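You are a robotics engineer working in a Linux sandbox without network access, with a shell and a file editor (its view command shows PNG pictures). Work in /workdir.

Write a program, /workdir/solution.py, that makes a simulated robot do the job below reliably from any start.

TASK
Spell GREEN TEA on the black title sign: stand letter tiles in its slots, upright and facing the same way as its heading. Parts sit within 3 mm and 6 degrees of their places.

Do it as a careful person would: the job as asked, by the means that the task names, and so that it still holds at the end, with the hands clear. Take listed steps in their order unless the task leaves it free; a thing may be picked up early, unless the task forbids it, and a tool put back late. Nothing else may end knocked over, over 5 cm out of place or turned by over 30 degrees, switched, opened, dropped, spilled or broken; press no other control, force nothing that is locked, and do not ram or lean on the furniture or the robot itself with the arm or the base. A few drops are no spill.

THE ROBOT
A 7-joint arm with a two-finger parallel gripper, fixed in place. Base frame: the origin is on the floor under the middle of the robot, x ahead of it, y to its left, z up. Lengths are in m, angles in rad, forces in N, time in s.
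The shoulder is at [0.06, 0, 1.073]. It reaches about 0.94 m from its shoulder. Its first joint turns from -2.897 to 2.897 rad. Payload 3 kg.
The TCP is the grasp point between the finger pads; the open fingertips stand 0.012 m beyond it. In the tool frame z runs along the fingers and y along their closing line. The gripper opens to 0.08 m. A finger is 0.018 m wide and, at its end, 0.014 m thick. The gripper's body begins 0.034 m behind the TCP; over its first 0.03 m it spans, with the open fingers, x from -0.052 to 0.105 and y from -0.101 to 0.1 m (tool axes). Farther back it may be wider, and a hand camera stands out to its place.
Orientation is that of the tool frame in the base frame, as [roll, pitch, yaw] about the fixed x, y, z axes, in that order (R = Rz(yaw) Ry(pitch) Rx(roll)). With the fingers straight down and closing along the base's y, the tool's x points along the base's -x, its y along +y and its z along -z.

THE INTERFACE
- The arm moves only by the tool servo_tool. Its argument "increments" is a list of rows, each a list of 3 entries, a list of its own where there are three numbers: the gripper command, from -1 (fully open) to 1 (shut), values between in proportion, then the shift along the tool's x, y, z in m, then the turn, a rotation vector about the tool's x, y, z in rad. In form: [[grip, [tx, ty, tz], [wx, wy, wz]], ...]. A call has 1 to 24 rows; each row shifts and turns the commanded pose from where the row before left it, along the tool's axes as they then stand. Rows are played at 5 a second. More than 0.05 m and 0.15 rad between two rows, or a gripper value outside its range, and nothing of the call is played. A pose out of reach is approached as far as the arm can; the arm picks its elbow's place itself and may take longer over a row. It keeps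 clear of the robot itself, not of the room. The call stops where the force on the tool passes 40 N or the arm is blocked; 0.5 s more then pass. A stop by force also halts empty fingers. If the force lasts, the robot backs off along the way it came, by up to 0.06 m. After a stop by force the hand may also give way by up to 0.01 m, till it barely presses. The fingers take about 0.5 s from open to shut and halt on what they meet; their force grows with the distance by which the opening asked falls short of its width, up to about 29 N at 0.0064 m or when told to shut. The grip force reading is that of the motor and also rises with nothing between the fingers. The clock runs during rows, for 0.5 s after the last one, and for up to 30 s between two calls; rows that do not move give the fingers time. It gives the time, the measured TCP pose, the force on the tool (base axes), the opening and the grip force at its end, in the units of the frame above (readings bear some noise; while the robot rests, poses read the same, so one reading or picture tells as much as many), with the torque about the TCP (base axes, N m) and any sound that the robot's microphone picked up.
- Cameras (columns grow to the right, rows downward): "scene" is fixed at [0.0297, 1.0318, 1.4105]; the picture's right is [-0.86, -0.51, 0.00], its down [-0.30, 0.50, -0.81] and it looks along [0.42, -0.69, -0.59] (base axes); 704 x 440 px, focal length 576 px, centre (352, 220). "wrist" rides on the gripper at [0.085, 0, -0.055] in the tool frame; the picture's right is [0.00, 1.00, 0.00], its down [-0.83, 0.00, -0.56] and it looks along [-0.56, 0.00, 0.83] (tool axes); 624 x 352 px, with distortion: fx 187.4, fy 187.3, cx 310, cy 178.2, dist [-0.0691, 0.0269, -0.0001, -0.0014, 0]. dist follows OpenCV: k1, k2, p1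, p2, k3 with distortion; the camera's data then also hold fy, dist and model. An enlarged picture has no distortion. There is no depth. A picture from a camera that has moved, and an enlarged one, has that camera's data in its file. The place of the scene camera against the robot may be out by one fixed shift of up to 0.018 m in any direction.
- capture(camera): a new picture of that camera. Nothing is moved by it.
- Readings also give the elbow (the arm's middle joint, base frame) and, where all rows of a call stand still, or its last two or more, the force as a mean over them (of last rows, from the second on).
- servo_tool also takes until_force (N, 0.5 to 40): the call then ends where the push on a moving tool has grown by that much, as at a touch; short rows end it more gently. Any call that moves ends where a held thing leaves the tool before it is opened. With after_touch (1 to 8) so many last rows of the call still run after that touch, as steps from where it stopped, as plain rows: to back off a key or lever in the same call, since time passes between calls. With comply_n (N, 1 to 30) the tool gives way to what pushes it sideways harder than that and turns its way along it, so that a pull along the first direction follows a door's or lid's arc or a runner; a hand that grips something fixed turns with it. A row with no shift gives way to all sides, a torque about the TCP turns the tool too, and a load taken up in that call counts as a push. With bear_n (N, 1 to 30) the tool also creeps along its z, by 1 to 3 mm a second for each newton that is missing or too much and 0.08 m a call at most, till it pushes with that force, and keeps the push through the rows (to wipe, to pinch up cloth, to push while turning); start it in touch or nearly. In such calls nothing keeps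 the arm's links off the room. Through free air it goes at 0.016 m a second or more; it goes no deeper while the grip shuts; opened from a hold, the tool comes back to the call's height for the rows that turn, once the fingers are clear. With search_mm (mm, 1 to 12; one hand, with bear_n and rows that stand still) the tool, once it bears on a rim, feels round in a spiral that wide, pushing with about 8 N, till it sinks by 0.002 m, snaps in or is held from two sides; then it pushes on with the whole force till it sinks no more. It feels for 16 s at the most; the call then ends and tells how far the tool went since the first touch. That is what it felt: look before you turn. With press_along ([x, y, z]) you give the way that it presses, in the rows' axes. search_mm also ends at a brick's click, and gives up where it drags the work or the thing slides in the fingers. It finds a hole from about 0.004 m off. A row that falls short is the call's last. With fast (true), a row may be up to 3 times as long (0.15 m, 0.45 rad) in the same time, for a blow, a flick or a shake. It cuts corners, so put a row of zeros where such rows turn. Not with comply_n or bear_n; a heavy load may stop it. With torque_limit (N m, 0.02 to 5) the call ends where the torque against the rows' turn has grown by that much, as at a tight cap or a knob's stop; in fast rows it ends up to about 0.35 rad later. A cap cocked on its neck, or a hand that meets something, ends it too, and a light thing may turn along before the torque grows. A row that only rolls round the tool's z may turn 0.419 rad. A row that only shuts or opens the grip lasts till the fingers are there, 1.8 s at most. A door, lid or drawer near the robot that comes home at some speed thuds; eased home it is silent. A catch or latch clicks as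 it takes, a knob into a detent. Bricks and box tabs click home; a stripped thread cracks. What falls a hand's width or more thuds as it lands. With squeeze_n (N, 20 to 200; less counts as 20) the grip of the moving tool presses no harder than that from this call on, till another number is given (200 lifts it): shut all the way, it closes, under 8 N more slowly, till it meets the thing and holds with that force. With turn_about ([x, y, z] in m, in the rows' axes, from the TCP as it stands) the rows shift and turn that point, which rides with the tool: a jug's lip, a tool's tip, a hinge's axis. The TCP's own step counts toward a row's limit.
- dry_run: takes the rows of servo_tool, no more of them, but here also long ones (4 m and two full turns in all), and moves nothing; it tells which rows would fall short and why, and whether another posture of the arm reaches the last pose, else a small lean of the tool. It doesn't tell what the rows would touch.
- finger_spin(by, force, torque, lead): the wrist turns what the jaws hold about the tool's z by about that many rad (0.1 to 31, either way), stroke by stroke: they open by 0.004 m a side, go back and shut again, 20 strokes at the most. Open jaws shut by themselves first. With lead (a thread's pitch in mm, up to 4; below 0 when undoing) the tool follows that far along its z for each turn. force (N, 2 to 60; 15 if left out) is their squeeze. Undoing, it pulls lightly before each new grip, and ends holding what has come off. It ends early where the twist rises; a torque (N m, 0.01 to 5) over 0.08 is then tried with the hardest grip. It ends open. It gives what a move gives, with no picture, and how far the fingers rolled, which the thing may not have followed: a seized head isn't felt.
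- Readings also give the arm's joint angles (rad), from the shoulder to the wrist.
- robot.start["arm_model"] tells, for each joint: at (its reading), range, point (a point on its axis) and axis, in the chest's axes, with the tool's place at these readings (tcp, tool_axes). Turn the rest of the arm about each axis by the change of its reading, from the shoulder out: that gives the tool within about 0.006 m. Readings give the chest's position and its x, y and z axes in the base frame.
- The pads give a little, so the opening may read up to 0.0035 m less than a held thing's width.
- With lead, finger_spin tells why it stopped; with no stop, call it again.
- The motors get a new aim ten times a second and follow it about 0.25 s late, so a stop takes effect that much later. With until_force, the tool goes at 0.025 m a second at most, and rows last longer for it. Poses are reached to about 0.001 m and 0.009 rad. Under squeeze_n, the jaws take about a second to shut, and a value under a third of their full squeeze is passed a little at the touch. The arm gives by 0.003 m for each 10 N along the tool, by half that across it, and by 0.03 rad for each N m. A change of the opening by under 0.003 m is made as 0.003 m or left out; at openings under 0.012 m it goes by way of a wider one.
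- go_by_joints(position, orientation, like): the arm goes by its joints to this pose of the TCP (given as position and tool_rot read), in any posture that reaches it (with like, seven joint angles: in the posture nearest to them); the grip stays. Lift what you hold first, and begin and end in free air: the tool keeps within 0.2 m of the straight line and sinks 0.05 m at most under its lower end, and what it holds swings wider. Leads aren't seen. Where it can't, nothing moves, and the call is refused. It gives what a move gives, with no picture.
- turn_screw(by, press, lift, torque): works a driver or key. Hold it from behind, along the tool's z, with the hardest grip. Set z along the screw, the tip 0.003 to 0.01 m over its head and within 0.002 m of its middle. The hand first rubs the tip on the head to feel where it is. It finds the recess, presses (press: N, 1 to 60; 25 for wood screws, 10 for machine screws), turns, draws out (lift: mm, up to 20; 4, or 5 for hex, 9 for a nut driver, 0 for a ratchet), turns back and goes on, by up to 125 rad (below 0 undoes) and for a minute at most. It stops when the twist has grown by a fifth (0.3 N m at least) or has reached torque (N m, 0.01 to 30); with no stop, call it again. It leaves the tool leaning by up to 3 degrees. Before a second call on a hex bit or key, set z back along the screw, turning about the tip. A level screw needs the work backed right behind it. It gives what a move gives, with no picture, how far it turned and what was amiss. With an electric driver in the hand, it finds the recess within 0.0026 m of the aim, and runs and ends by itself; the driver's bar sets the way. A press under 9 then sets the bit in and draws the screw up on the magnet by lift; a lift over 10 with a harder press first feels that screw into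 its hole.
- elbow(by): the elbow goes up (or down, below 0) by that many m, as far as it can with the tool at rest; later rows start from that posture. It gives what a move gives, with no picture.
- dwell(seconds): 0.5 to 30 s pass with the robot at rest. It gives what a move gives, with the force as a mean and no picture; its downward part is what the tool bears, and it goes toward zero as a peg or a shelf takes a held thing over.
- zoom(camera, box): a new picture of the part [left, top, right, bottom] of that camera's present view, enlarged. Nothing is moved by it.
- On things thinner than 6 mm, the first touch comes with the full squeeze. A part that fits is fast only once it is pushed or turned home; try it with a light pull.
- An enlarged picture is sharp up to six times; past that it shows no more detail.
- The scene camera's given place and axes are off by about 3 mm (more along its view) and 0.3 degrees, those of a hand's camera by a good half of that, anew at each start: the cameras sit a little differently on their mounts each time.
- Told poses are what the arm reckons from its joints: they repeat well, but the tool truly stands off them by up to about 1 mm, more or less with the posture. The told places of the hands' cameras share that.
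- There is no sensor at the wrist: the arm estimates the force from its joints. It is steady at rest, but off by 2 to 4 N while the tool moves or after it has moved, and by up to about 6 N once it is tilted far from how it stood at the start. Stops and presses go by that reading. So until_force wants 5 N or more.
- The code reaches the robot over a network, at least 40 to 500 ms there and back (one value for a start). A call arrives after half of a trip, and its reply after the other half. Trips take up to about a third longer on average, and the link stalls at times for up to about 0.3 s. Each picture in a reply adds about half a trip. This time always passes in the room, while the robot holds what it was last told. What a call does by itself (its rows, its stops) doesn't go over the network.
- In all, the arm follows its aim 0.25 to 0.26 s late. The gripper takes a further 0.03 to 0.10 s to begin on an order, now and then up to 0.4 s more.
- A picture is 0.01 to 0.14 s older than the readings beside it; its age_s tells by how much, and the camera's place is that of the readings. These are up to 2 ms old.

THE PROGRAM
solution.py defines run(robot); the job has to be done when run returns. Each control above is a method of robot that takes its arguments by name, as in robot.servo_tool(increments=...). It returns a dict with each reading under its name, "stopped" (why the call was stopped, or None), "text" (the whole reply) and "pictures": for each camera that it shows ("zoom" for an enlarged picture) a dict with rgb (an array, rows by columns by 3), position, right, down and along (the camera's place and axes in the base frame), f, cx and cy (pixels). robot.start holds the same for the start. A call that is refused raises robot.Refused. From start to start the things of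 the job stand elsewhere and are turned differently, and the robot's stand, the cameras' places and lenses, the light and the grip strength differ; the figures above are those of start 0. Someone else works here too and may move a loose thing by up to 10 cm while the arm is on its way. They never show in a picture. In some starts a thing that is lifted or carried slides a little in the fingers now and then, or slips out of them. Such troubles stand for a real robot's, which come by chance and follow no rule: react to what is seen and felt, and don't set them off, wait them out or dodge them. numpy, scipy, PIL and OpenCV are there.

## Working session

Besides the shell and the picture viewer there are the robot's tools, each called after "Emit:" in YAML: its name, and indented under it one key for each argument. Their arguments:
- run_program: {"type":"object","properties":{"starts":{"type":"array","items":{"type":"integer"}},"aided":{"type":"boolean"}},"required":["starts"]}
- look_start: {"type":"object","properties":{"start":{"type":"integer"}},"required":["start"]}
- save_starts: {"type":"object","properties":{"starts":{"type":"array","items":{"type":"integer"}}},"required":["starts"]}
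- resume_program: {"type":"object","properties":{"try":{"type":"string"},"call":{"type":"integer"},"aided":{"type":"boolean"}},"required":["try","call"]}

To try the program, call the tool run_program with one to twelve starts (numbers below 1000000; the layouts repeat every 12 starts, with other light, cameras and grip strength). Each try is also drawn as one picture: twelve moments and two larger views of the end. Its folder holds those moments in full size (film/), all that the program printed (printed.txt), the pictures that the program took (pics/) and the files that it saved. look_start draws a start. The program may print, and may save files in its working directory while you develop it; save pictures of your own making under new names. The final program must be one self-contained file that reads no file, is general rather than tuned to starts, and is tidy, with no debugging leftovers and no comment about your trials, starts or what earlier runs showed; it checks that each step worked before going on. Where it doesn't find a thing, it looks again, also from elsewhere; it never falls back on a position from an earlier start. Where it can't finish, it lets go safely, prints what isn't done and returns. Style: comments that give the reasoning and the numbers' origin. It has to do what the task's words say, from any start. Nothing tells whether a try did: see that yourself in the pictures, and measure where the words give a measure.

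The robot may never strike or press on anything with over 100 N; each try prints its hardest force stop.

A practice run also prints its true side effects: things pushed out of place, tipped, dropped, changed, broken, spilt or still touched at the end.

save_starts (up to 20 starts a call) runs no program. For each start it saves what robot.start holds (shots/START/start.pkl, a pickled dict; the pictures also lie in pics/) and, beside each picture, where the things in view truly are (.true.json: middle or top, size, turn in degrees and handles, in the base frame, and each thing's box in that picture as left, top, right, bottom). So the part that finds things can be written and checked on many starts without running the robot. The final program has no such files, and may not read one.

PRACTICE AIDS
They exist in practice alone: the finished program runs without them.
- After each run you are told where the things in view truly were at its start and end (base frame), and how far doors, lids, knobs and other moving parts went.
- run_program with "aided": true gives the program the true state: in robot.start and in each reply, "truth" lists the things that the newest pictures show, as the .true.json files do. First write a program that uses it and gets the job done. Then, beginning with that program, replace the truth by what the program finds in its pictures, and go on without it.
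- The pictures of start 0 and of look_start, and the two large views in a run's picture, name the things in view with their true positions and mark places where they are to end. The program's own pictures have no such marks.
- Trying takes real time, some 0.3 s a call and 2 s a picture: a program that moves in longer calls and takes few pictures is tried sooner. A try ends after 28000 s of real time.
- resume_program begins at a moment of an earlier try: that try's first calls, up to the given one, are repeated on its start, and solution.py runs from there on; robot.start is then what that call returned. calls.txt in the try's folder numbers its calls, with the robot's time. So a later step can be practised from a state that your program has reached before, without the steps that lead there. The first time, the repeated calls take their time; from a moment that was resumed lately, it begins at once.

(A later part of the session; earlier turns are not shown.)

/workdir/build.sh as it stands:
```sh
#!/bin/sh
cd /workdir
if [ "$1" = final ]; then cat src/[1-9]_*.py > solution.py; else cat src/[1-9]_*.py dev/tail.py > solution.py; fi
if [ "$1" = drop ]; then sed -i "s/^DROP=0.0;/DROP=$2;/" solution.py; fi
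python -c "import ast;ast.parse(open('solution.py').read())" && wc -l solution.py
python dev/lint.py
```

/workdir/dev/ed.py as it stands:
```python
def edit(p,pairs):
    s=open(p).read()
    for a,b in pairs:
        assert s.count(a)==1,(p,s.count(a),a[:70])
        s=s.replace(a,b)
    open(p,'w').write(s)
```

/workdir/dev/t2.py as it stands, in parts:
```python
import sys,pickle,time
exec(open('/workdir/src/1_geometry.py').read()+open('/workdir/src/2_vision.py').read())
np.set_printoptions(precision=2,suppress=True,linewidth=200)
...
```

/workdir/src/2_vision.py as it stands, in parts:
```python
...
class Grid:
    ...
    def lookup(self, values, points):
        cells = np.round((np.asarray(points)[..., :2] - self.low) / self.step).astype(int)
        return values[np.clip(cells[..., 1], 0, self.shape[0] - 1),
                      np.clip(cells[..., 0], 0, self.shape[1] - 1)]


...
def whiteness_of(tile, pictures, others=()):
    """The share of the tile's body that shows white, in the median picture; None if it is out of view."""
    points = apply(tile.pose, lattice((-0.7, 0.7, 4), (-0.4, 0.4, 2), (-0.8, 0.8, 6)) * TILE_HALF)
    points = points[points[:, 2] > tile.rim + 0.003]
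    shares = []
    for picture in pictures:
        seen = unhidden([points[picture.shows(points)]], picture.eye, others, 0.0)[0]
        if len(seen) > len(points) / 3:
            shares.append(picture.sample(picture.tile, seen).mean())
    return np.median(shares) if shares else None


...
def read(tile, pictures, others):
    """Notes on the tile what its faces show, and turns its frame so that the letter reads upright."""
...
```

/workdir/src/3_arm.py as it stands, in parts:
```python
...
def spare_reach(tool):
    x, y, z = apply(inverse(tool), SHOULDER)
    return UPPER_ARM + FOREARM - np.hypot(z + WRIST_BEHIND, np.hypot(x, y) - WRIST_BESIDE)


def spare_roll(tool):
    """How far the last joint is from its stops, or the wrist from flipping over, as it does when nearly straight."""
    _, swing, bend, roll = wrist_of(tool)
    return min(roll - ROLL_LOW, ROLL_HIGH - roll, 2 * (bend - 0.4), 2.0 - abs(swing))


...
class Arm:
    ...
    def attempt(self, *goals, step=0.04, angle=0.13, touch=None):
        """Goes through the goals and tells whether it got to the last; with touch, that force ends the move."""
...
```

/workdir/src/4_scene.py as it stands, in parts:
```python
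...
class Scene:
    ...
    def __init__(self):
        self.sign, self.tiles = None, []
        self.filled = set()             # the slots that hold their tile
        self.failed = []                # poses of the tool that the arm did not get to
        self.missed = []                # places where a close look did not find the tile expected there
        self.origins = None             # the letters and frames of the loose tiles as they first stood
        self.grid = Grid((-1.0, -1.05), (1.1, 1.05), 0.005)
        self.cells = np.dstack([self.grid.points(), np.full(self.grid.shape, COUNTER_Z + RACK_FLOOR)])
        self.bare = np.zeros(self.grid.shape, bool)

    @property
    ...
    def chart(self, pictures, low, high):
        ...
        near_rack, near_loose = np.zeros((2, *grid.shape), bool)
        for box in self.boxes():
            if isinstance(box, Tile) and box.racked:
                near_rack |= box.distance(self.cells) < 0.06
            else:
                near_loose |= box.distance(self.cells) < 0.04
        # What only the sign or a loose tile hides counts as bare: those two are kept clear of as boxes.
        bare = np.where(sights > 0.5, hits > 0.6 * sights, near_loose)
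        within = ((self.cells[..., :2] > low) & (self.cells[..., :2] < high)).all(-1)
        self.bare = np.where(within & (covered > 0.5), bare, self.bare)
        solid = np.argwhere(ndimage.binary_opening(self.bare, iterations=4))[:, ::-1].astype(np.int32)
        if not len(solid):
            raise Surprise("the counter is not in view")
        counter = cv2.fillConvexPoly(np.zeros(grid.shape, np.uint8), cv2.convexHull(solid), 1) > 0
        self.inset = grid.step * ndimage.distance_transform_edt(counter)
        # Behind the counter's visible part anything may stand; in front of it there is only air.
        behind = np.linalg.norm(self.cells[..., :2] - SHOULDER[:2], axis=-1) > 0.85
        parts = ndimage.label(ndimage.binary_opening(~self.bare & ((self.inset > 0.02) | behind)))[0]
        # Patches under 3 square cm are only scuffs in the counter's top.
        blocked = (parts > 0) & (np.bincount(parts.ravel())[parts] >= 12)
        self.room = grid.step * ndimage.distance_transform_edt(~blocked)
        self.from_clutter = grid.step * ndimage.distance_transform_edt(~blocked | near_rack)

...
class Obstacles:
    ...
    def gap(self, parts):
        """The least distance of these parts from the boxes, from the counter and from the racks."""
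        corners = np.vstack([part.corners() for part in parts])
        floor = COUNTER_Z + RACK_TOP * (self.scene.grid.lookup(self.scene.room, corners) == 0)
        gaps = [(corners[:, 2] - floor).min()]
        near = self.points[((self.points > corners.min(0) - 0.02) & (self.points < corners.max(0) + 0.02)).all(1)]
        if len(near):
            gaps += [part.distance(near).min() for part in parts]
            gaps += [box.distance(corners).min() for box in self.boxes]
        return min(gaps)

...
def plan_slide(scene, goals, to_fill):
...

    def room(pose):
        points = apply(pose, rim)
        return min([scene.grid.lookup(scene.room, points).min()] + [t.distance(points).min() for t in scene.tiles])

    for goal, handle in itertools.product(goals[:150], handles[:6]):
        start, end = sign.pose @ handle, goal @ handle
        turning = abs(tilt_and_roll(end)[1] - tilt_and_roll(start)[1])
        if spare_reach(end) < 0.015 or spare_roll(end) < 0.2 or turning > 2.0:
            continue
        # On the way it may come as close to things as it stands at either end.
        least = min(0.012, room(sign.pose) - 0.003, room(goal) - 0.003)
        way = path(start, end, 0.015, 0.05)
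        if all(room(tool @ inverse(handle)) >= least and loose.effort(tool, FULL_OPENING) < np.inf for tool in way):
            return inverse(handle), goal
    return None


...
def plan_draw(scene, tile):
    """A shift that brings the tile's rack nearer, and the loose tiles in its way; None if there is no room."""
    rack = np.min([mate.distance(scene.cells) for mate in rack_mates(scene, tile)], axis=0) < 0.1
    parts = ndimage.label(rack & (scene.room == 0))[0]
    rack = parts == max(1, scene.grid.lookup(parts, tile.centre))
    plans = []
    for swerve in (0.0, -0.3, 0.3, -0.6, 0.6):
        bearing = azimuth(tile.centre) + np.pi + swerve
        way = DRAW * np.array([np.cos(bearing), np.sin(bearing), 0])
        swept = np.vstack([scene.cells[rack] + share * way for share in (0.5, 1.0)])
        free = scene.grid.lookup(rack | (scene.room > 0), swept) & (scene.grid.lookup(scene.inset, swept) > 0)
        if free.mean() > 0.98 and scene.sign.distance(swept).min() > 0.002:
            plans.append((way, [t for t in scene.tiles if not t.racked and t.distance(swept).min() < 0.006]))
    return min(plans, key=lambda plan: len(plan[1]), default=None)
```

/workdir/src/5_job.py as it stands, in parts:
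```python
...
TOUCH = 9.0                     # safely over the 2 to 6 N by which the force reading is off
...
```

```bash
cd /workdir && sed -n 1,260p src/5_job.py
```

```text
# ---------------------------------------------------------------- the job

CLEAR_Z = 0.90                  # 0.02 m over the seated tiles
WIDE = (110, 0, 510, 225)       # the part of the wrist picture above the fingers
TOUCH = 9.0                     # safely over the 2 to 6 N by which the force reading is off
SOME_LEAN, ANY_LEAN = 0.55, 1.4  # of the tool, to gain reach and room, or to turn a tile over
MOST_MOVES = 6                  # a tile that lies face down in a tight place needs four


class Job:
    def __init__(self, robot):
        self.robot, self.arm, self.scene = robot, Arm(robot), Scene()
        # A picture that shows nothing of use can leave a calculation without data, hence the ValueError.
        self.troubles = (Surprise, robot.Refused, ValueError)
        self.home = None        # where the sign belongs, while it is slid nearer
        self.far = []           # the slots for which it was slid
        self.carried = None     # the tile last taken
        self.surveys = 0

    # ------------------------------------------------ moving

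    def travel(self, goal):
        """Up, across and down, so high that neither a held tile nor a corner of the tilted hand meets a tile."""
        ends = (self.arm.aim, goal)
        way = path(*ends, 1.0, 0.2)
        lowest = min(part.corners()[:, 2].min() - tool[2, 3] for tool in way for part in hand_body(tool))
        height = CLEAR_Z + max(0.05, -lowest)
        raised = [within_reach(shift(z=height - tool[2, 3]) @ tool) if tool[2, 3] < height else tool for tool in ends]
        self.arm.move(*raised, goal)
        self.arm.raise_elbow()

    def close_on(self, tool, opening, width):
        """Lowers the open fingers round a thing and shuts them; what they then hold must be that wide."""
        arm = self.arm
        # They come down between their own planes, which slant if the thing leans.
        above = within_reach(frame(0.035 * unit(UP - tool[2, 1] * tool[:3, 1])) @ tool)
        if not arm.can_reach(within_reach(shift(z=0.065) @ above), above, tool):
            self.scene.failed.append(tool)
            raise Surprise("the grip is out of reach")
        arm.grip(opening)
        self.travel(above)
        if not arm.attempt(tool, step=0.005, touch=TOUCH) and apart(arm.pose, tool)[0] > 0.003:
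            self.scene.failed.append(tool)
            arm.move(above)
            raise Surprise("the fingers met something on their way down")
        arm.grip(0.0)
        if abs(arm.opening - width) > 0.0035:
            arm.grip(opening)
            arm.move(above)
            raise Surprise("the fingers did not close on what they should")

    def let_go(self):
        """Opens just enough to clear the neighbours, and backs off along the fingers."""
        arm = self.arm
        arm.held = None
        arm.grip(arm.opening + RELEASE)
        arm.move(within_reach(arm.aim @ shift(z=-0.035)), step=0.015)

    # ------------------------------------------------ looking

    def scan(self, poses):
        """Wide pictures from these poses."""
        pictures = []
        for pose in min(poses, poses[::-1], key=lambda order: apart(order[0], self.arm.aim)[0]):
            self.travel(pose)
            pictures.append(self.arm.picture(WIDE))
        return pictures

    def take_stock(self, pictures, low, high):
        scene = self.scene
        scene.chart(pictures, low, high)        # for the counter's outline
        found = find_tiles(pictures, low, high, scene.sign_boxes(), [], scene.on_counter)
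        scene.merge([tile for tile in found if scene.on_counter(tile.centre)], pictures)
        scene.chart(pictures, low, high)

    def locate_sign(self, pictures, low, high):
        """Finds the sign anew, and takes the slots off the list whose tiles are no longer in them."""
        scene = self.scene
        sign = find_sign(pictures, low, high, scene.filled, scene.sign)
        if sign is None:
            raise Surprise("the sign is not to be seen")
        scene.sign = sign
        scene.filled -= scene.vacated(pictures)

    def survey(self):
        """Looks over the counter from an arc along its front, from other places each time."""
        grid, scene_picture = self.scene.grid, Picture(self.robot.start["pictures"]["scene"])
        counter = ndimage.binary_opening(scene_picture.plan(scene_picture.counter, grid, COUNTER_Z) > 0.5, iterations=4)
        x, y = (grid.points()[counter] - SHOULDER[:2]).T
        near = np.hypot(x, y) < 0.9
        first, last = np.percentile(np.arctan2(y, x)[near], (1, 99)) if near.any() else (-1.5, 1.5)
        edge = np.hypot(x, y).min(initial=0.6)
        wider, farther = ((0.1, 0.09), (0.25, 0.14), (0.4, 0.03))[self.surveys % 3]
        self.surveys += 1
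        distance = np.clip(edge + farther, 0.45, 0.7)
        bearings = np.linspace(first - wider, last + wider, int((last - first + 2 * wider) * distance / 0.16) + 2)
        # From 0.32 m up and tilted a little, the camera sees from right below itself to 0.45 m beyond.
        stations = [hanging((SHOULDER[0] + distance * np.cos(b), distance * np.sin(b), COUNTER_Z + 0.32),
                            b + np.pi, outward_tilt(b, 0.1)) for b in bearings]
        places = np.array([station[:2, 3] for station in stations])
        view = self.scan(stations), places.min(0) - 0.45, places.max(0) + 0.45
        self.locate_sign(*view)
        self.take_stock(*view)

    def look_around(self, point):
        """Wide pictures of the counter about this point from three places before it, and that part's corners."""
        poses = []
        for swing, nearer in ((-0.2, 0.02), (0.0, 0.11), (0.2, 0.02)):      # together they show the whole sign
            bearing, distance = azimuth(point) + swing, min(radius(point) - nearer, 0.74)
            position = (SHOULDER[0] + distance * np.cos(bearing), distance * np.sin(bearing), COUNTER_Z + 0.3)
            poses.append(hanging(position, bearing + np.pi - 2 * swing))
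        return self.scan(poses), point[:2] - 0.3, point[:2] + 0.3

    def inspect(self, tile):
        """Measures and reads the tile from close by, and gives it as it is known then."""
        scene, arm = self.scene, self.arm
        tile.looks += 1
        poses = plan_views(scene, arm, tile)
        if poses is None:
            raise Surprise("a tile cannot be looked at from close by")
        pictures = []
        for pose in poses:
            self.travel(pose)
            pictures.append(arm.picture_of(tile.corners(0.018)))
        neighbours = [other for other in scene.tiles if other is not tile]
        hints = [tile.pose] if tile.lean > 0.15 or scene.astray(tile) else []
        found = find_tiles(pictures, tile.centre[:2] - 0.05, tile.centre[:2] + 0.05, scene.sign_boxes(), neighbours,
                           lambda spot: tile.distance(spot) < 0.02, hints)
        seen = min(found, key=lambda other: apart(other.pose, tile.pose)[0], default=None)
        if seen is None or apart(seen.pose, tile.pose)[0] > 0.025:
            scene.missed.append(tile.centre)
            raise Surprise("a tile is not where it was")
        seen.succeed(tile)
        seen.fresh = True
        scene.tiles[scene.tiles.index(tile)] = seen
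        scene.tiles += [new for new in found if all(apart(new.pose, old.pose)[0] > 0.02 for old in scene.tiles)]
        read(seen, pictures, scene.boxes(seen))
        return seen

    def measure_sign(self, tool, x):
        """Measures the sign about x from two places beside this pose of the tool."""
        scene, arm = self.scene, self.arm
        poses = [frame(aside * scene.sign.pose[:3, 1]) @ tool for aside in (0.045, -0.045, 0.09, -0.09)]
        poses = [pose for pose in poses if spare_reach(pose) > 0.005][:2]
        if len(poses) < 2:
            raise Surprise("the sign cannot be looked at from close by")
        stretch = Box(scene.sign.pose @ shift(x), np.array([0.075, 0.045, 0.018]))
        pictures = []
        for pose in sorted(poses, key=lambda pose: apart(pose, arm.aim)[0]):
            self.travel(pose)
            pictures.append(arm.picture_of(stretch.corners()))
        sign, others = Sign(scene.sign.pose), scene.boxes(scene.sign)
        spread = [0.01, 0.01, 0.005, LEVEL, LEVEL, 0.05]
        fit_sign(sign, pictures, [], others, spread, (0.012, 0.006), MOUNT_SLACK)
        share = fit_sign(sign, pictures, scene.empty, others, spread, (0.008, 0.004, 0.002, 0.001, 0.001))
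        if share < 0.6 or apart(sign.pose, scene.sign.pose)[0] > 0.02 or scene.vacated(pictures):
            raise Surprise("the sign is not where it was")
        scene.sign = sign

    def measure_held(self):
        """Measures how the tile sits in the fingers, and tells whether it could be made out.

        It can shift along the pads and turn about their closing line.
        """
        arm = self.arm
        picture = arm.picture_of(Tile(arm.pose @ arm.held).corners(0.008))
        picture.open[:] = True
        tool = arm.tool_in(picture)
        others = self.scene.tiles + [self.scene.sign.seated(slot) for slot in self.scene.filled] + fingers(tool, arm.opening)
        spread = np.concatenate([[0.005] * 3, np.where(np.abs(arm.held[1, :3]) > 0.9, 0.2, 0.005)])
        best, least = None, 0.7
        # A patterned background has edges too, so the search is kept narrow and begun from several places.
        for angle, x, z in itertools.product((0.0, -0.2, 0.2, -0.5, 0.5), (0.0, -0.005, 0.005), (0.0, 0.005)):
            tile = Tile(tool @ shift(x, 0, z) @ turn(y=angle) @ arm.held, -np.inf)
            share = fit_tile(tile, [picture], others, spread, (0.003, 0.002, 0.001, 0.0005))
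            if share > least:
                best, least = tile, share + 0.03
            if least > 0.95:
                break
        if best:
            arm.held = inverse(tool) @ best.pose
        return best is not None

    # ------------------------------------------------ tiles

    def take(self, tile, grip):
        arm = self.arm
        self.close_on(grip.tool, grip.opening, grip.width)
        # A tipped or leaning tile leaves its slot along its own length.
        taken = grip.tool @ grip.held
        out = frame(0.015 * (-tile.down[2] * taken[:3, 2] if tile.down[2] else UP))
        arm.held, self.carried = grip.held, tile
        self.scene.tiles.remove(tile)
        if not arm.attempt(out @ arm.aim, step=0.005, touch=2 * TOUCH):
            self.let_go()
            raise Surprise("the tile did not come free")

    def set_down(self, goal):
        """Puts the held tile on the counter in this frame."""
        arm, tile = self.arm, self.carried
        tool = goal @ inverse(arm.held)
        self.scene.failed.append(tool)      # till it has worked
        self.travel(within_reach(shift(z=0.1) @ tool))
        self.measure_held()
        tool = goal @ inverse(arm.held)
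        self.travel(shift(z=0.01) @ tool)
        # Camera and arm place the foot to 3 mm, so it is sent that far into the counter and stopped by the touch.
        arm.attempt(shift(z=-0.003) @ tool, step=0.002, touch=6.0)
        if arm.pose[2, 3] > tool[2, 3] + 0.006:
            raise Surprise("the tile met something above the counter")
        self.let_go()
        self.scene.failed.pop()
        tile.pose, tile.rim, tile.fresh = goal, COUNTER_Z, False
        tile.looks, tile.moves = 0, tile.moves + 1
        self.scene.tiles.append(tile)

    def put_aside(self):
        """Sets the held tile down on bare counter, as nearly upright as the grip allows."""
        arm, scene = self.arm, self.scene
        obstacles, pose = Obstacles(scene, scene.boxes()), arm.pose @ arm.held
        ways = np.vstack([np.eye(3), -np.eye(3)])
        for down in sorted(ways, key=lambda way: (way[2] >= 0, pose[2, :3] @ way)):
            for _, goal in parking_places(scene, pose[:3, 3], down):
                if obstacles.effort(goal @ inverse(arm.held), arm.opening, RELEASE) < 1.0:
                    return self.set_down(goal)
        raise Surprise("there is no place to put the tile down")

    def lower_into(self, slot):
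        """Lowers the held tile into the slot and tells whether it went all the way."""
        arm = self.arm
        seated = self.scene.sign.seat(slot) @ inverse(arm.held)
        foot, offset = apply(arm.held, (0, 0, -TILE_HALF[2])), np.zeros(3)
        self.travel(shift(z=SLOT_DEPTH + 0.022) @ seated)
        # The joints' friction leaves an error that stays much the same while they keep turning the same way.
        # So it is read and taken out on the way down.
        for clearance, share in ((0.01, 0.8), (0.003, 0.5)):
            wanted = shift(z=SLOT_DEPTH + clearance) @ seated
            if not arm.attempt(frame(offset) @ wanted, step=0.005, touch=TOUCH + 3):
                break
            offset += share * (apply(wanted, foot) - apply(arm.pose, foot))
        else:
            arm.attempt(frame(offset) @ shift(z=-0.001) @ seated, step=0.002, touch=TOUCH + 3)
            if arm.pose[2, 3] > seated[2, 3] + 0.003:
                arm.feel_down(TOUCH + 3)
            if arm.pose[2, 3] < seated[2, 3] + 0.003:
                return True
        arm.move(shift(z=0.02) @ arm.aim, step=0.005)
        return False

    def seat(self, slot):
        """Stands the held tile in the slot; puts it aside for a new grip if that does not work."""
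        arm, scene = self.arm, self.scene
        for _ in range(3):
            self.measure_sign(shift(z=0.085) @ scene.sign.seat(slot) @ inverse(arm.held), SLOT_X[slot])
            if not self.measure_held():
                continue
            tool = scene.sign.seat(slot) @ inverse(arm.held)
            if Obstacles(scene, scene.boxes()).effort(tool, arm.opening, RELEASE) == np.inf:
```

```bash
cd /workdir && sed -n 260,480p src/5_job.py; cat dev/tail.py; cat dev/sum.sh
```

```text
            if Obstacles(scene, scene.boxes()).effort(tool, arm.opening, RELEASE) == np.inf:
                break
            if self.lower_into(slot):
                self.let_go()
                return self.check_seated(slot)
        self.put_aside()

    def check_seated(self, slot):
        """Looks at the tile just let go, from the front if the arm reaches there."""
        scene, arm, tile = self.scene, self.arm, self.scene.sign.seated(slot)
        above = frame(tile.centre + 0.125 * UP, arm.aim[:3, :3])
        poses = [frame(side * 0.08 * tile.pose[:3, 1]) @ above for side in (-1, 1)]
        self.travel(next((pose for pose in poses if spare_reach(pose) > 0.005), within_reach(above)))
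        pictures = [arm.picture_of(tile.corners(0.012))]
        if (whiteness_of(tile, pictures) or 0.0) < 0.9:
            raise Surprise("the tile does not stand in its slot")
        tile.letter = WORD[slot]        # unless the picture shows otherwise
        read(tile, pictures, scene.boxes())
        if tile.letter != WORD[slot] or apart(tile.pose, scene.sign.seat(slot))[1] > 0.1:
            raise Surprise("the tile in the slot does not read right")
        scene.filled.add(slot)

    def bring_nearer(self, tile):
        """Draws the tile's rack towards the robot by another tile in it, after moving on what stands in its way."""
        scene = self.scene
        plan, mates = plan_draw(scene, tile), rack_mates(scene, tile)
        if plan is None:
            return False
        way, in_the_way = plan
        if in_the_way:
            loose = self.inspect(in_the_way[0])
            goals = parking_places(scene, loose.centre, -UP) if (loose.letter or "?") in WORD else []
            goals = goals or [(0.0, frame(1.15 * way) @ standing(*loose.centre[:2], COUNTER_Z + TILE_HALF[2],
                                                                 yaw_of(loose.pose)))]
            return self.move_tile(loose, grips_on(loose, [FACES], SOME_LEAN), goals)
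        handle = self.inspect(min(mates, key=lambda mate: radius(mate.centre)))
        plan = plan_transfer(scene, handle, grips_on(handle, [FACES], 0.0), [(0.0, handle.pose)])
        if plan is None:
            return False
        self.close_on(plan[0].tool, plan[0].opening, plan[0].width)
        self.arm.attempt(frame(way) @ self.arm.aim, step=0.003, touch=TOUCH + 3)
        drawn = frame((self.arm.pose - plan[0].tool)[:3, 3] * (1, 1, 0))
        for mate in rack_mates(scene, tile):
            mate.pose, mate.drawn = drawn @ mate.pose, True
        self.let_go()
        self.take_stock(*self.look_around(tile.centre))
        return True

    def move_tile(self, tile, grips, goals):
        plan = plan_transfer(self.scene, tile, grips, goals)
        if plan:
            self.take(tile, plan[0])
            self.set_down(plan[1])
        return plan is not None

    def stand_up(self, tile):
        """Takes a fallen tile one step towards standing on bare counter, and tells whether there was one.

        The counter leaves the hand room to turn it by a quarter at most, so from its head it goes by way of
        its side. Where there is no room even for that, it is first moved to where there is.
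        """
        scene = self.scene
        if not tile.fresh:
            self.inspect(tile)
            return True
        ways = [-UP] if tile.letter else sorted([-UP, UP], key=lambda way: -way @ tile.down)
        if tile.letter and tile.down[2] > 0:
            ways = [np.array([-1.0, 0, 0]), np.array([1.0, 0, 0])]
        grips = grips_on(tile, [EDGES, FACES, ENDS], ANY_LEAN)
        return self.move_tile(tile, grips, scene.origin_of(tile)) or any(
            self.move_tile(tile, grips, parking_places(scene, tile.centre, way)) for way in ways + [tile.down])

    def work_on(self, slot):
        """Takes the next step towards filling the slot, and tells whether there was one."""
        scene = self.scene
        # Tiles that read right come first, then unread ones, then those only read from afar.
        tiles = [tile for tile in scene.tiles if not scene.astray(tile) and tile.moves < MOST_MOVES
                 and scene.misses(tile) < 3
                 and tile.looks < (6 if tile.letter == WORD[slot] else 2 if tile.letter is None else 1)]
        if not tiles:
            return False
        right = [tile for tile in tiles if tile.letter == WORD[slot]]
        tile = self.inspect(min(right, key=lambda t: (t.looks, radius(t.centre))) if right else
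                            min(tiles, key=lambda t: (t.looks, t.match)))
        if tile.letter != WORD[slot] or scene.astray(tile):
            return True
        plan = plan_transfer(scene, tile, grips_on(tile, [FACES], SOME_LEAN), [(0.0, scene.sign.seat(slot))], 2.5)
        if plan:
            self.take(tile, plan[0])
            self.seat(slot)
            return True
        if tile.racked and not tile.drawn and spare_reach(hanging(tile.centre, 0)) < -0.01 and self.bring_nearer(tile):
            tile.looks -= 1
            return True
        return self.move_tile(tile, grips_on(tile, [FACES, EDGES], SOME_LEAN), parking_places(scene, tile.centre, -UP))

    # ------------------------------------------------ the sign

    def slide_sign(self, goals, to_fill):
        """Slides the sign to the first of the goals that it can; tells whether there was such a one."""
        scene, arm = self.scene, self.arm
        plan = plan_slide(scene, goals, to_fill)
        if plan is None:
            return False
        handle, goal = inverse(plan[0]), plan[1]
        self.measure_sign(shift(z=0.115) @ scene.sign.pose @ handle, handle[0, 3])
        self.home = scene.sign.pose if self.home is None else self.home
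        self.close_on(scene.sign.pose @ handle, FULL_OPENING, 2 * SIGN_HALF[1])
        # Dragged in a stiff grip the sign can bind on the counter, so it is eased just clear of it.
        goal, eased = standing(*goal[:2, 3], scene.sign.centre[2], yaw_of(goal)), shift(z=0.005)
        arrived = arm.attempt(eased @ arm.aim, eased @ goal @ handle, step=0.005, angle=0.02, touch=2 * TOUCH)
        arm.attempt(shift(z=-0.012) @ arm.aim, step=0.002, touch=TOUCH)
        scene.sign = Sign(arm.aim @ inverse(handle))
        self.let_go()
        if not arrived:
            raise Surprise("the sign met something while it slid")
        self.locate_sign(*self.look_around(scene.sign.centre))
        return True

    def slide_back(self):
        view = self.look_around(self.home[:3, 3])
        self.locate_sign(*view)
        self.take_stock(*view)
        # If something has been put in its place, it goes as far back as there is room.
        way = path(self.home @ turn(x=np.pi), self.scene.sign.pose @ turn(x=np.pi), 0.01, 0.05)
        if not self.slide_sign([self.home] + [pose @ turn(x=np.pi) for pose in way], []):
            raise Surprise("the sign cannot be slid back")
        self.home = None

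    # ------------------------------------------------ the whole

    def step(self):
        """Does what is next, and tells whether anything was left to do."""
        scene = self.scene
        if self.arm.held is None:
            for tile in scene.tiles:
                if scene.astray(tile) and tile.moves < MOST_MOVES and scene.misses(tile) < 3 and self.stand_up(tile):
                    return True
        if self.home is None:
            self.far = far_slots(scene.sign.pose, scene.empty)
        far = [slot for slot in self.far if slot in scene.empty]
        if self.home is not None and not far:
            self.slide_back()
            return True
        if not scene.empty:
            self.locate_sign(*self.look_around(scene.sign.centre))
            return bool(scene.empty)
        if self.arm.held is None and far_slots(scene.sign.pose, far):
            # A leaning tool can make up for some of the distance, should there be no room for a longer slide.
            for limit in EASY_RADIUS + np.array([0.0, 0.03, 0.06]):
                if max(radius(scene.sign.seat(slot)[:3, 3]) for slot in far) > limit + 0.008:
                    if self.slide_sign(work_places(scene, far, limit), far):
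                        return True
        # From far to near, so that the near end stays free to grip the sign by.
        for slot in sorted(far or scene.empty, key=lambda slot: -radius(scene.sign.seat(slot)[:3, 3])):
            if self.arm.held is None:
                if self.work_on(slot):
                    return True
            elif self.carried.letter == WORD[slot]:
                self.seat(slot)
                return True
        if self.arm.held is None:
            # What hid a face or stood in the way may be gone by now, so all tiles get another chance.
            scene.missed.clear()
            for tile in scene.tiles:
                tile.looks = min(tile.looks, 1)
            raise Surprise("no tile for the empty slots was found or can be taken")
        self.put_aside()
        return True

    def work(self):
        """Steps on till all is done, or till there were too many surprises with the same slots left to fill."""
        surprises, sure = collections.Counter(), False
        while max(surprises.values(), default=0) < 12:
            try:
                if not sure and self.arm.held is None:
                    self.survey()
                elif not sure:
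                    self.locate_sign(*self.look_around(self.scene.sign.centre))
                sure = True
                if not self.step():
                    return
            except self.troubles as why:
                print(f"Looking again: {why}.")
                surprises[len(self.scene.filled)] += 1
                sure = False

    def leave(self):
        """Puts down what is still held, returns the sign, and takes the hand away."""
        for _ in range(4):
            try:
                if self.arm.held is not None:
                    self.put_aside()
                if self.home is not None:
                    self.slide_back()
                self.withdraw()
                break
            except self.troubles as why:
                print(f"While leaving: {why}.")
        if self.home is not None:
            print("Not done: the sign is not back in its place.")
        if self.scene.empty:
            print("Not done: no tile in", ", ".join(f"slot {slot + 1} ({WORD[slot]})" for slot in self.scene.empty))
        else:
            print("GREEN TEA stands on the sign.")

    def withdraw(self):
        bearing = azimuth(self.arm.aim[:3, 3])
        self.travel(hanging((SHOULDER[0] + 0.45 * np.cos(bearing), 0.45 * np.sin(bearing), COUNTER_Z + 0.32),
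                            bearing + np.pi))


def run(robot):
    job = Job(robot)
    job.work()
    job.leave()


# ================= development only
import pickle as _pk, time as _tm, traceback as _tb
_LOG=[]; _F=None; _T0=[0.0]
def _say(*a): _F.write('%6.1f '%_T0[0]+' '.join(str(x) for x in a)+'\n'); _F.flush()
def _p(f): return '(%.4f %.4f %.4f yaw %.1f tilt %.1f)'%(*f[:3,3],np.degrees(yaw_of(f)),np.degrees(np.arccos(min(1,abs(f[2,2])))))
def _d(x):
    if isinstance(x,Tile): return 'Tile[%s %s up %s rim %.3f sc %.2f]'%('%s %.2f'%(x.letter,x.match),_p(x.pose),np.round(x.pose[2,:3],2),x.rim,x.score)
    if isinstance(x,Grip): return 'Grip[c %.2f %s open %.3f sp %.3f roll %.2f]'%(x.cost,_p(x.tool),x.opening,spare_reach(x.tool),tilt_and_roll(x.tool)[1])
    if isinstance(x,np.ndarray) and x.shape==(4,4): return _p(x)
    if isinstance(x,(list,np.ndarray)) and len(x)>4: return '[%d]'%len(x)
    if isinstance(x,(list,tuple)): return '['+' '.join(_d(y) for y in x)+']'
    if isinstance(x,float): return '%.4f'%x
    return 'Pic' if isinstance(x,Picture) else str(x)
def _note(rep,kw):
    extra=[l for l in rep['text'].split('\n') if l.split(':')[0] not in ('clock','position','tool_rot','force','wrist_torque','grip_width','gripper_force','joint angles','elbow',"joints allow a turn about the tool's z of",'chest position','chest axes') and not l.startswith('stop')]
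    return 'NOTE '+' | '.join(extra)[:400] if extra else ''
class _Spy:
    def __init__(s,r): s.r=r; s.start=r.start; s.Refused=r.Refused; s.n=0; s.truth={}; _LOG.append(('start',None,r.start)); s.look(r.start)
    def look(s,rep):
        for t in rep.get('truth',[]) or []:
            if 'yaw' not in t: continue
            old=s.truth.setdefault(t['name'],[])
            near=[o for o in old if np.linalg.norm(np.array(o[0])-t['centre'])<0.003 and abs((o[1]-t['yaw']+180)%360-180)<3]
            if not near:
                if old and t['centre'][2]<0.86: _say('      TRUTH',t['name'],t['centre'],t['yaw'],t.get('tilt'))
                old.append((t['centre'],t['yaw']))
    def __getattr__(s,name):
        def call(**kw):
            if name=='servo_tool' and _FALL[0] is not None and _JOB[0].arm.held is not None and 'until_force' not in kw and 'bear_n' not in kw:
                rows=kw['increments']
                for k,row in enumerate(rows[:20]):
                    _FALL[0]-=np.linalg.norm(row[1])
                    if _FALL[0]<0:
                        g=1-2*(_JOB[0].arm.opening+0.008)/0.08; z=[0,0,0]; part=_RNG[0].uniform(0.2,1)
                        half=[list(part*np.array(row[1])),list(part*np.array(row[2]))]
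                        kw=dict(increments=rows[:k]+[[g,*half],[g,z,z],[g,z,z],[1,z,z]]); _FALL[0]=None; _say('! DROP on purpose')
                        s.r.servo_tool(**kw); kw=dict(increments=[[1,z,z]]); break
            rep=getattr(s.r,name)(**kw); s.n+=1; _T0[0]=rep.get('clock',_T0[0]) or _T0[0]
            keep=dict(rep)
            if name=='zoom':
                z=dict(rep['pictures']['zoom']); z['rgb']=None; keep['pictures']={'zoom':z}
            _LOG.append((name,kw,keep)); s.look(rep)
            if 'position' in rep and name!='zoom': _say('      #%d'%s.n,len(kw['increments']) if name=='servo_tool' else name,rep['position'],'F',rep['force'],'w',rep['grip_width'],'q',np.round(rep['joint angles'],2).tolist(),(rep['stopped'] or '')[:110],_note(rep,kw))
            elif name=='dry_run': _say('      #%d dry'%s.n,rep['text'][:200].replace('\n',' '))
            else: _say('      #%d'%s.n,name,kw)
            return rep
        return call
def _wrap(cls,name,after=None):
    fn=getattr(cls,name)
    def w(self,*a,**k):
        _say('>',name,*[_d(x) for x in a])
        _LOG.append(('mark',name,dict(sign=self.scene.sign and self.scene.sign.pose,filled=set(self.scene.filled),held=self.arm.held,tiles=[dict(t.__dict__) for t in self.scene.tiles])))
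        try: r=fn(self,*a,**k)
        except Surprise as e:
            _say('!',name,e); raise
        except ValueError as e:
            _say('! BUG',name,_tb.format_exc()[-700:]); raise
        if r is not None or after: _say('<',name,_d(r) if r is not None else '',after(self) if after else '')
        return r
    setattr(cls,name,w)
for _n in 'survey look_around inspect take set_down put_aside lower_into seat check_seated bring_nearer slide_sign slide_back work_on stand_up'.split():
    if hasattr(Job,_n): _wrap(Job,_n)
_wrap(Job,'measure_sign',lambda j:_p(j.scene.sign.pose))
_wrap(Job,'locate_sign',lambda j:_p(j.scene.sign.pose)+str(j.scene.filled))
_wrap(Job,'measure_held',lambda j:'%s %s'%(np.round(1000*j.arm.held[:3,3],2),np.round(np.degrees(rotation_vector(j.arm.held@turn(*(np.pi*np.eye(3)[0 if j.arm.held[0,0]>0 else 1])))),2)))
_wrap(Job,'take_stock',lambda j:'\n'+'\n'.join('           '+_d(t) for t in j.scene.tiles))
DROP=0.0; _FALL=[None]; _JOB=[None]; _RNG=[None]
_take=Job.take
def _t(self,tile,grip):
    _JOB[0]=self; _FALL[0]=None; _take(self,tile,grip)
    if tile.moves==0 and tile.lean<0.3 and self.surveys<9 and _RNG[0].random()<DROP: _FALL[0]=_RNG[0].uniform(0.03,0.5)
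Job.take=_t
_fit=fit
def fit(box,pictures,edges,spread,searches,slack=0.0):
    r=_fit(box,pictures,edges,spread,searches,slack)
    if slack==0: _say('   fit',type(box).__name__,'%.2f'%r)
    return r
_run=run
def run(robot):
    global _F
    _RNG[0]=np.random.default_rng(int(robot.start['pictures']['wrist']['rgb'].sum()))
    _F=open('trace.txt','w'); t=_tm.process_time()
    try: _run(_Spy(robot))
    except Exception: print(_tb.format_exc()[-1500:])
    print('clock %.0f cpu %.0f calls %d'%(_T0[0],_tm.process_time()-t,len(_LOG)))
    _pk.dump(_LOG,open('log.pkl','wb'))
#!/bin/sh
# short account of a try
sed -e 's/NOTE mean force: \[[^]]*\] *$//' -e 's/mean force: \[[^]]*\]//' -e 's/elbow \(.*\)NOTE out of reach.*/elbow/' -e 's/q \[[^]]*\]//' -e 's/stopped in row [0-9]*: the force on the tool changed.*/TOUCH/' -e 's/; the commanded pose.*NOTE//' -e 's/NOTE *| *heard/heard/' $1/trace.txt | grep -E 'stopped|^ *[0-9.]+ ! (DROP|inspect|take|set_down|put_aside|slide|check|measure|locate|lower)|> (slide_sign|set_down|put_aside|bring|stand_up)|lower_into False|stand_up False|measure_held False'"$3" | grep -v '^ *0.0 ' | grep -v 'slipped out' | cut -c1-${2:-150}
```

```bash
cd /workdir && cat > /tmp/e1.py <<'EOF'
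exec(open('dev/ed.py').read())
edit('src/2_vision.py',[
("    return np.median(shares) if shares else None\n","    # Of two pictures the better one counts, as one face may lie in deep shade.\n    return sorted(shares)[len(shares) // 2] if shares else None\n"),
])
edit('src/4_scene.py',[
("        self.bare = np.zeros(self.grid.shape, bool)\n","        self.bare, self.seen_bare = np.zeros((2, *self.grid.shape), bool)\n"),
("""        within = ((self.cells[..., :2] > low) & (self.cells[..., :2] < high)).all(-1)
        self.bare = np.where(within & (covered > 0.5), bare, self.bare)
        solid = np.argwhere(ndimage.binary_opening(self.bare, iterations=4))[:, ::-1].astype(np.int32)
""","""        within = ((self.cells[..., :2] > low) & (self.cells[..., :2] < high)).all(-1) & (covered > 0.5)
        self.bare = np.where(within, bare, self.bare)
        self.seen_bare |= within & bare & (sights > 0.5)
        solid = np.argwhere(ndimage.binary_opening(self.seen_bare, iterations=4))[:, ::-1].astype(np.int32)
"""),
("""        self.room = grid.step * ndimage.distance_transform_edt(~blocked)
""","""        # The distance to the nearest thing, below zero inside it.
        self.room = grid.step * (ndimage.distance_transform_edt(~blocked) - ndimage.distance_transform_edt(blocked))
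"""),
("(self.scene.grid.lookup(self.scene.room, corners) == 0)","(self.scene.grid.lookup(self.scene.room, corners) < 0)"),
("rack & (scene.room == 0)","rack & (scene.room < 0)"),
("""        if spare_reach(end) < 0.015 or spare_roll(end) < 0.2 or turning > 2.0:
            continue
""","""        # The map makes things up to two cells larger than they are, by what they hide.
        if spare_reach(end) < 0.015 or spare_roll(end) < 0.2 or turning > 2.0 or room(goal) < -0.011:
            continue
"""),
])
edit('src/5_job.py',[
("""SOME_LEAN, ANY_LEAN = 0.55, 1.4  # of""","""SIGN_WEIGHT = 14.0              # as the force reading rises on lifting it
SOME_LEAN, ANY_LEAN = 0.55, 1.4  # of"""),
("""        arrived = arm.attempt(eased @ arm.aim, eased @ goal @ handle, step=0.005, angle=0.02, touch=2 * TOUCH)
""","""        arrived = arm.attempt(eased @ arm.aim, eased @ goal @ handle, step=0.005, angle=0.02,
                              touch=SIGN_WEIGHT + TOUCH + 3)
"""),
("""        bearings = np.linspace(first - wider, last + wider, int((last - first + 2 * wider) * distance / 0.16) + 2)
""","""        # Farther round than 1.8 rad the arm would meet the robot's body.
        first, last = np.clip((first - wider, last + wider), -1.8, 1.8)
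        bearings = np.linspace(first, last, int((last - first) * distance / 0.16) + 2)
"""),
])
EOF
python /tmp/e1.py && ./build.sh drop 0.5; grep -n "body" runs/018*start6/trace.txt | cut -c1-220 | head; ls runs | tail -12
```

```text
1841 solution.py
unknown attribute __name__ 1831
unknown attribute __dict__ 1807
197: 187.2       #118 7 [-0.185, 0.4041, 1.1198] F [-1.6, -1.2, -0.3] w 0.0 q [2.82, -0.4, -0.64, 2.3, -0.28, 1.08, 0.22]  NOTE out of reach, approached as far as the arm can: row 5 (row 5: the arm would meet the robot's
368: 355.2       #222 7 [-0.1864, 0.4028, 1.1212] F [-1.0, -0.8, 1.2] w 0.0 q [2.85, -0.41, -0.66, 2.3, -0.29, 1.09, 0.23]  NOTE out of reach, approached as far as the arm can: row 5 (row 5: the arm would meet the robot'
538: 521.4       #326 7 [-0.1849, 0.4028, 1.1204] F [-1.7, 0.9, -0.9] w 0.0 q [2.84, -0.41, -0.65, 2.3, -0.29, 1.09, 0.22]  NOTE out of reach, approached as far as the arm can: row 5 (row 5: the arm would meet the robot'
655: 647.1       #403 7 [-0.1847, 0.4026, 1.1194] F [-1.7, 0.4, -0.8] w 0.0 q [2.86, -0.41, -0.67, 2.3, -0.29, 1.09, 0.23]  NOTE out of reach, approached as far as the arm can: row 5 (row 5: the arm would meet the robot'
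1055:1007.0       #637 7 [-0.1757, 0.4064, 1.1196] F [-1.5, 0.4, 0.7] w 0.0281 q [2.72, -0.39, -0.56, 2.31, -0.25, 1.07, 0.19]  NOTE out of reach, approached as far as the arm can: row 5 (row 5: the arm would meet the ro
1160:1131.3       #712 7 [-0.1865, 0.4025, 1.1201] F [-1.0, 0.3, 1.5] w 0.0281 q [2.86, -0.41, -0.66, 2.3, -0.3, 1.09, 0.23]  NOTE out of reach, approached as far as the arm can: row 5 (row 5: the arm would meet the robo
1257:1243.6       #781 7 [-0.1846, 0.4028, 1.1198] F [-2.6, -0.5, 1.8] w 0.0281 q [2.83, -0.4, -0.65, 2.3, -0.28, 1.09, 0.22]  NOTE out of reach, approached as far as the arm can: row 5 (row 5: the arm would meet the rob
1360:1364.2       #854 7 [-0.1849, 0.4029, 1.1201] F [-1.8, -0.6, 1.5] w 0.0281 q [2.86, -0.41, -0.66, 2.3, -0.29, 1.09, 0.23]  NOTE out of reach, approached as far as the arm can: row 5 (row 5: the arm would meet the ro
016_start0
016_start1
016_start2
016_start3
017_start1
017_start4
017_start5
017_start6
018_start10
018_start11
018_start6
018_start9
```

Emit:
run_program:
  starts: [6,9,10]
  aided: true

```text
start 6: the program ran to its end; ended at 792 s after 473 calls; force stops 0; side effects: none; picture: runs/019_start6/film.png
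truly, at the start (base frame, m): title sign middle [0.509, 0.467, 0.818], turned -34.0 degrees; letter g tile middle [0.738, 0.193, 0.836], turned -21.0 degrees; letter r tile middle [0.257, 0.673, 0.836], turned -35.0 degrees; letter e tile middle [0.214, 0.61, 0.836], turned -35.0 degrees; letter e tile middle [0.296, 0.646, 0.836], turned -35.0 degrees; letter n tile middle [0.711, 0.122, 0.836], turned -21.0 degrees; letter t tile middle [0.134, 0.62, 0.829], turned 147.0 degrees; letter e tile middle [0.65, 0.227, 0.836], turned -21.0 degrees; letter a tile middle [0.623, 0.156, 0.836], turned -21.0 degrees; letter m tile middle [0.253, 0.583, 0.836], turned -35.0 degrees; oak letter rack middle [0.236, 0.641, 0.808], turned -35.0 degrees; letter s tile middle [0.219, 0.699, 0.836], turned -35.0 degrees; bottle cap middle [0.284, 0.798, 0.916], turned -35.0 degrees; bitters bottle middle [0.284, 0.798, 0.865], turned -35.0 degrees
truly, at the end (base frame, m): title sign middle [0.508, 0.467, 0.818], turned -34.0 degrees; letter g tile middle [0.378, 0.555, 0.851], turned -35.0 degrees; letter r tile middle [0.413, 0.531, 0.851], turned -34.0 degrees; letter e tile middle [0.603, 0.402, 0.851], turned -34.0 degrees; letter e tile middle [0.483, 0.485, 0.851], turned -34.0 degrees; letter n tile middle [0.517, 0.461, 0.851], turned -34.0 degrees; letter t tile middle [0.568, 0.425, 0.851], turned -35.0 degrees; letter e tile middle [0.448, 0.508, 0.851], turned -34.0 degrees; letter a tile middle [0.638, 0.379, 0.851], turned -35.0 degrees; letter k tile middle [0.667, 0.14, 0.836], turned -21.0 degrees; letter l tile middle [0.694, 0.211, 0.836], turned -21.0 degrees; walnut letter rack middle [0.681, 0.177, 0.808], turned -21.0 degrees
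Looking again: the tile slipped out of the fingers.
Looking again: the tile slipped out of the fingers.
Looking again: the tile slipped out of the fingers.
Looking again: the tile slipped out of the fingers.
Looking again: the tile slipped out of the fingers.
Looking again: no tile for the empty slots was found or can be taken.
GREEN TEA stands on the sign.
clock 792 cpu 121 calls 608

start 9: the program ran to its end; ended at 1098 s after 583 calls; force stops 0; side effects: none; picture: runs/019_start9/film.png
truly, at the start (base frame, m): title sign middle [0.476, 0.627, 0.818], turned 53.0 degrees; letter g tile middle [0.786, 0.262, 0.836], turned -65.0 degrees; letter r tile middle [0.302, 0.757, 0.836], turned -28.0 degrees; letter e tile middle [0.266, 0.69, 0.836], turned -28.0 degrees; letter e tile middle [0.344, 0.735, 0.836], turned -28.0 degrees; letter n tile middle [0.717, 0.23, 0.836], turned -65.0 degrees; letter t tile middle [0.225, 0.713, 0.836], turned -28.0 degrees; letter e tile middle [0.747, 0.347, 0.836], turned -65.0 degrees; letter a tile middle [0.678, 0.315, 0.836], turned -65.0 degrees
truly, at the end (base frame, m): title sign middle [0.476, 0.627, 0.818], turned 53.0 degrees; letter g tile middle [0.787, 0.262, 0.836], turned -66.0 degrees; letter r tile middle [0.302, 0.757, 0.836], turned -28.0 degrees; letter e tile middle [0.446, 0.564, 0.843], turned 154.0 degrees; letter e tile middle [0.545, 0.719, 0.851], turned 52.0 degrees; letter n tile middle [0.483, 0.637, 0.851], turned 53.0 degrees; letter t tile middle [0.52, 0.686, 0.851], turned 53.0 degrees; letter e tile middle [0.749, 0.348, 0.836], turned -66.0 degrees; letter a tile middle [0.571, 0.752, 0.851], turned 52.0 degrees; letter m tile middle [0.308,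 0.668, 0.836], turned -28.0 degrees
Looking again: the tile slipped out of the fingers.
Looking again: the tile slipped out of the fingers.
Looking again: the fingers met something on their way down.
Looking again: the fingers met something on their way down.
Looking again: the fingers met something on their way down.
Looking again: the fingers met something on their way down.
Looking again: the fingers met something on their way down.
Looking again: the fingers met something on their way down.
Looking again: the fingers met something on their way down.
Looking again: the fingers met something on their way down.
Looking again: the fingers met something on their way down.
Looking again: the fingers met something on their way down.
Looking again: the fingers met something on their way down.
Not done: no tile in slot 1 (G), slot 2 (R), slot 3 (E), slot 4 (E)
clock 1098 cpu 148 calls 719

start 10: the program ran to its end; ended at 698 s after 373 calls; force stops 0; side effects: none; picture: runs/019_start10/film.png
truly, at the start (base frame, m): title sign middle [0.532, 0.484, 0.818], turned -142.0 degrees; letter g tile middle [0.903, 0.117, 0.829], turned 133.0 degrees; letter r tile middle [0.4, 0.608, 0.829], turned -70.0 degrees; letter e tile middle [0.326, 0.512, 0.836], turned -43.0 degrees; letter e tile middle [0.412, 0.535, 0.836], turned -43.0 degrees; letter n tile middle [0.774, 0.039, 0.836], turned -55.0 degrees; letter t tile middle [0.291, 0.544, 0.836], turned -43.0 degrees; letter e tile middle [0.781, 0.16, 0.836], turned -55.0 degrees; letter a tile middle [0.719, 0.116, 0.836], turned -55.0 degrees; letter m tile middle [0.36, 0.48, 0.836], turned -43.0 degrees; oak letter rack middle [0.352, 0.54, 0.808], turned -43.0 degrees; letter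 s tile middle [0.344, 0.6, 0.836], turned -43.0 degrees; letter k tile middle [0.746, 0.077, 0.836], turned -55.0 degrees
truly, at the end (base frame, m): title sign middle [0.534, 0.48, 0.818], turned -143.0 degrees; letter g tile middle [0.659, 0.575, 0.851], turned -143.0 degrees; letter r tile middle [0.626, 0.549, 0.851], turned -143.0 degrees; letter e tile middle [0.592, 0.524, 0.851], turned -143.0 degrees; letter e tile middle [0.559, 0.498, 0.851], turned -143.0 degrees; letter n tile middle [0.525, 0.473, 0.851], turned -143.0 degrees; letter t tile middle [0.476, 0.436, 0.851], turned -143.0 degrees; letter e tile middle [0.443, 0.41, 0.851], turned -143.0 degrees; letter a tile middle [0.409, 0.385, 0.851], turned -143.0 degrees; letter m tile middle [0.357, 0.479, 0.836], turned -46.0 degrees; oak letter rack middle [0.352, 0.539, 0.808], turned -46.0 degrees
truly, parts that move: front toy truck wheel turns from 0 (shut) to 360 (open) degrees: -0 at the start, -0 to -0 on the way, -0 at the end
Looking again: the tile slipped out of the fingers.
Looking again: the tile slipped out of the fingers.
GREEN TEA stands on the sign.
clock 698 cpu 51 calls 475
```

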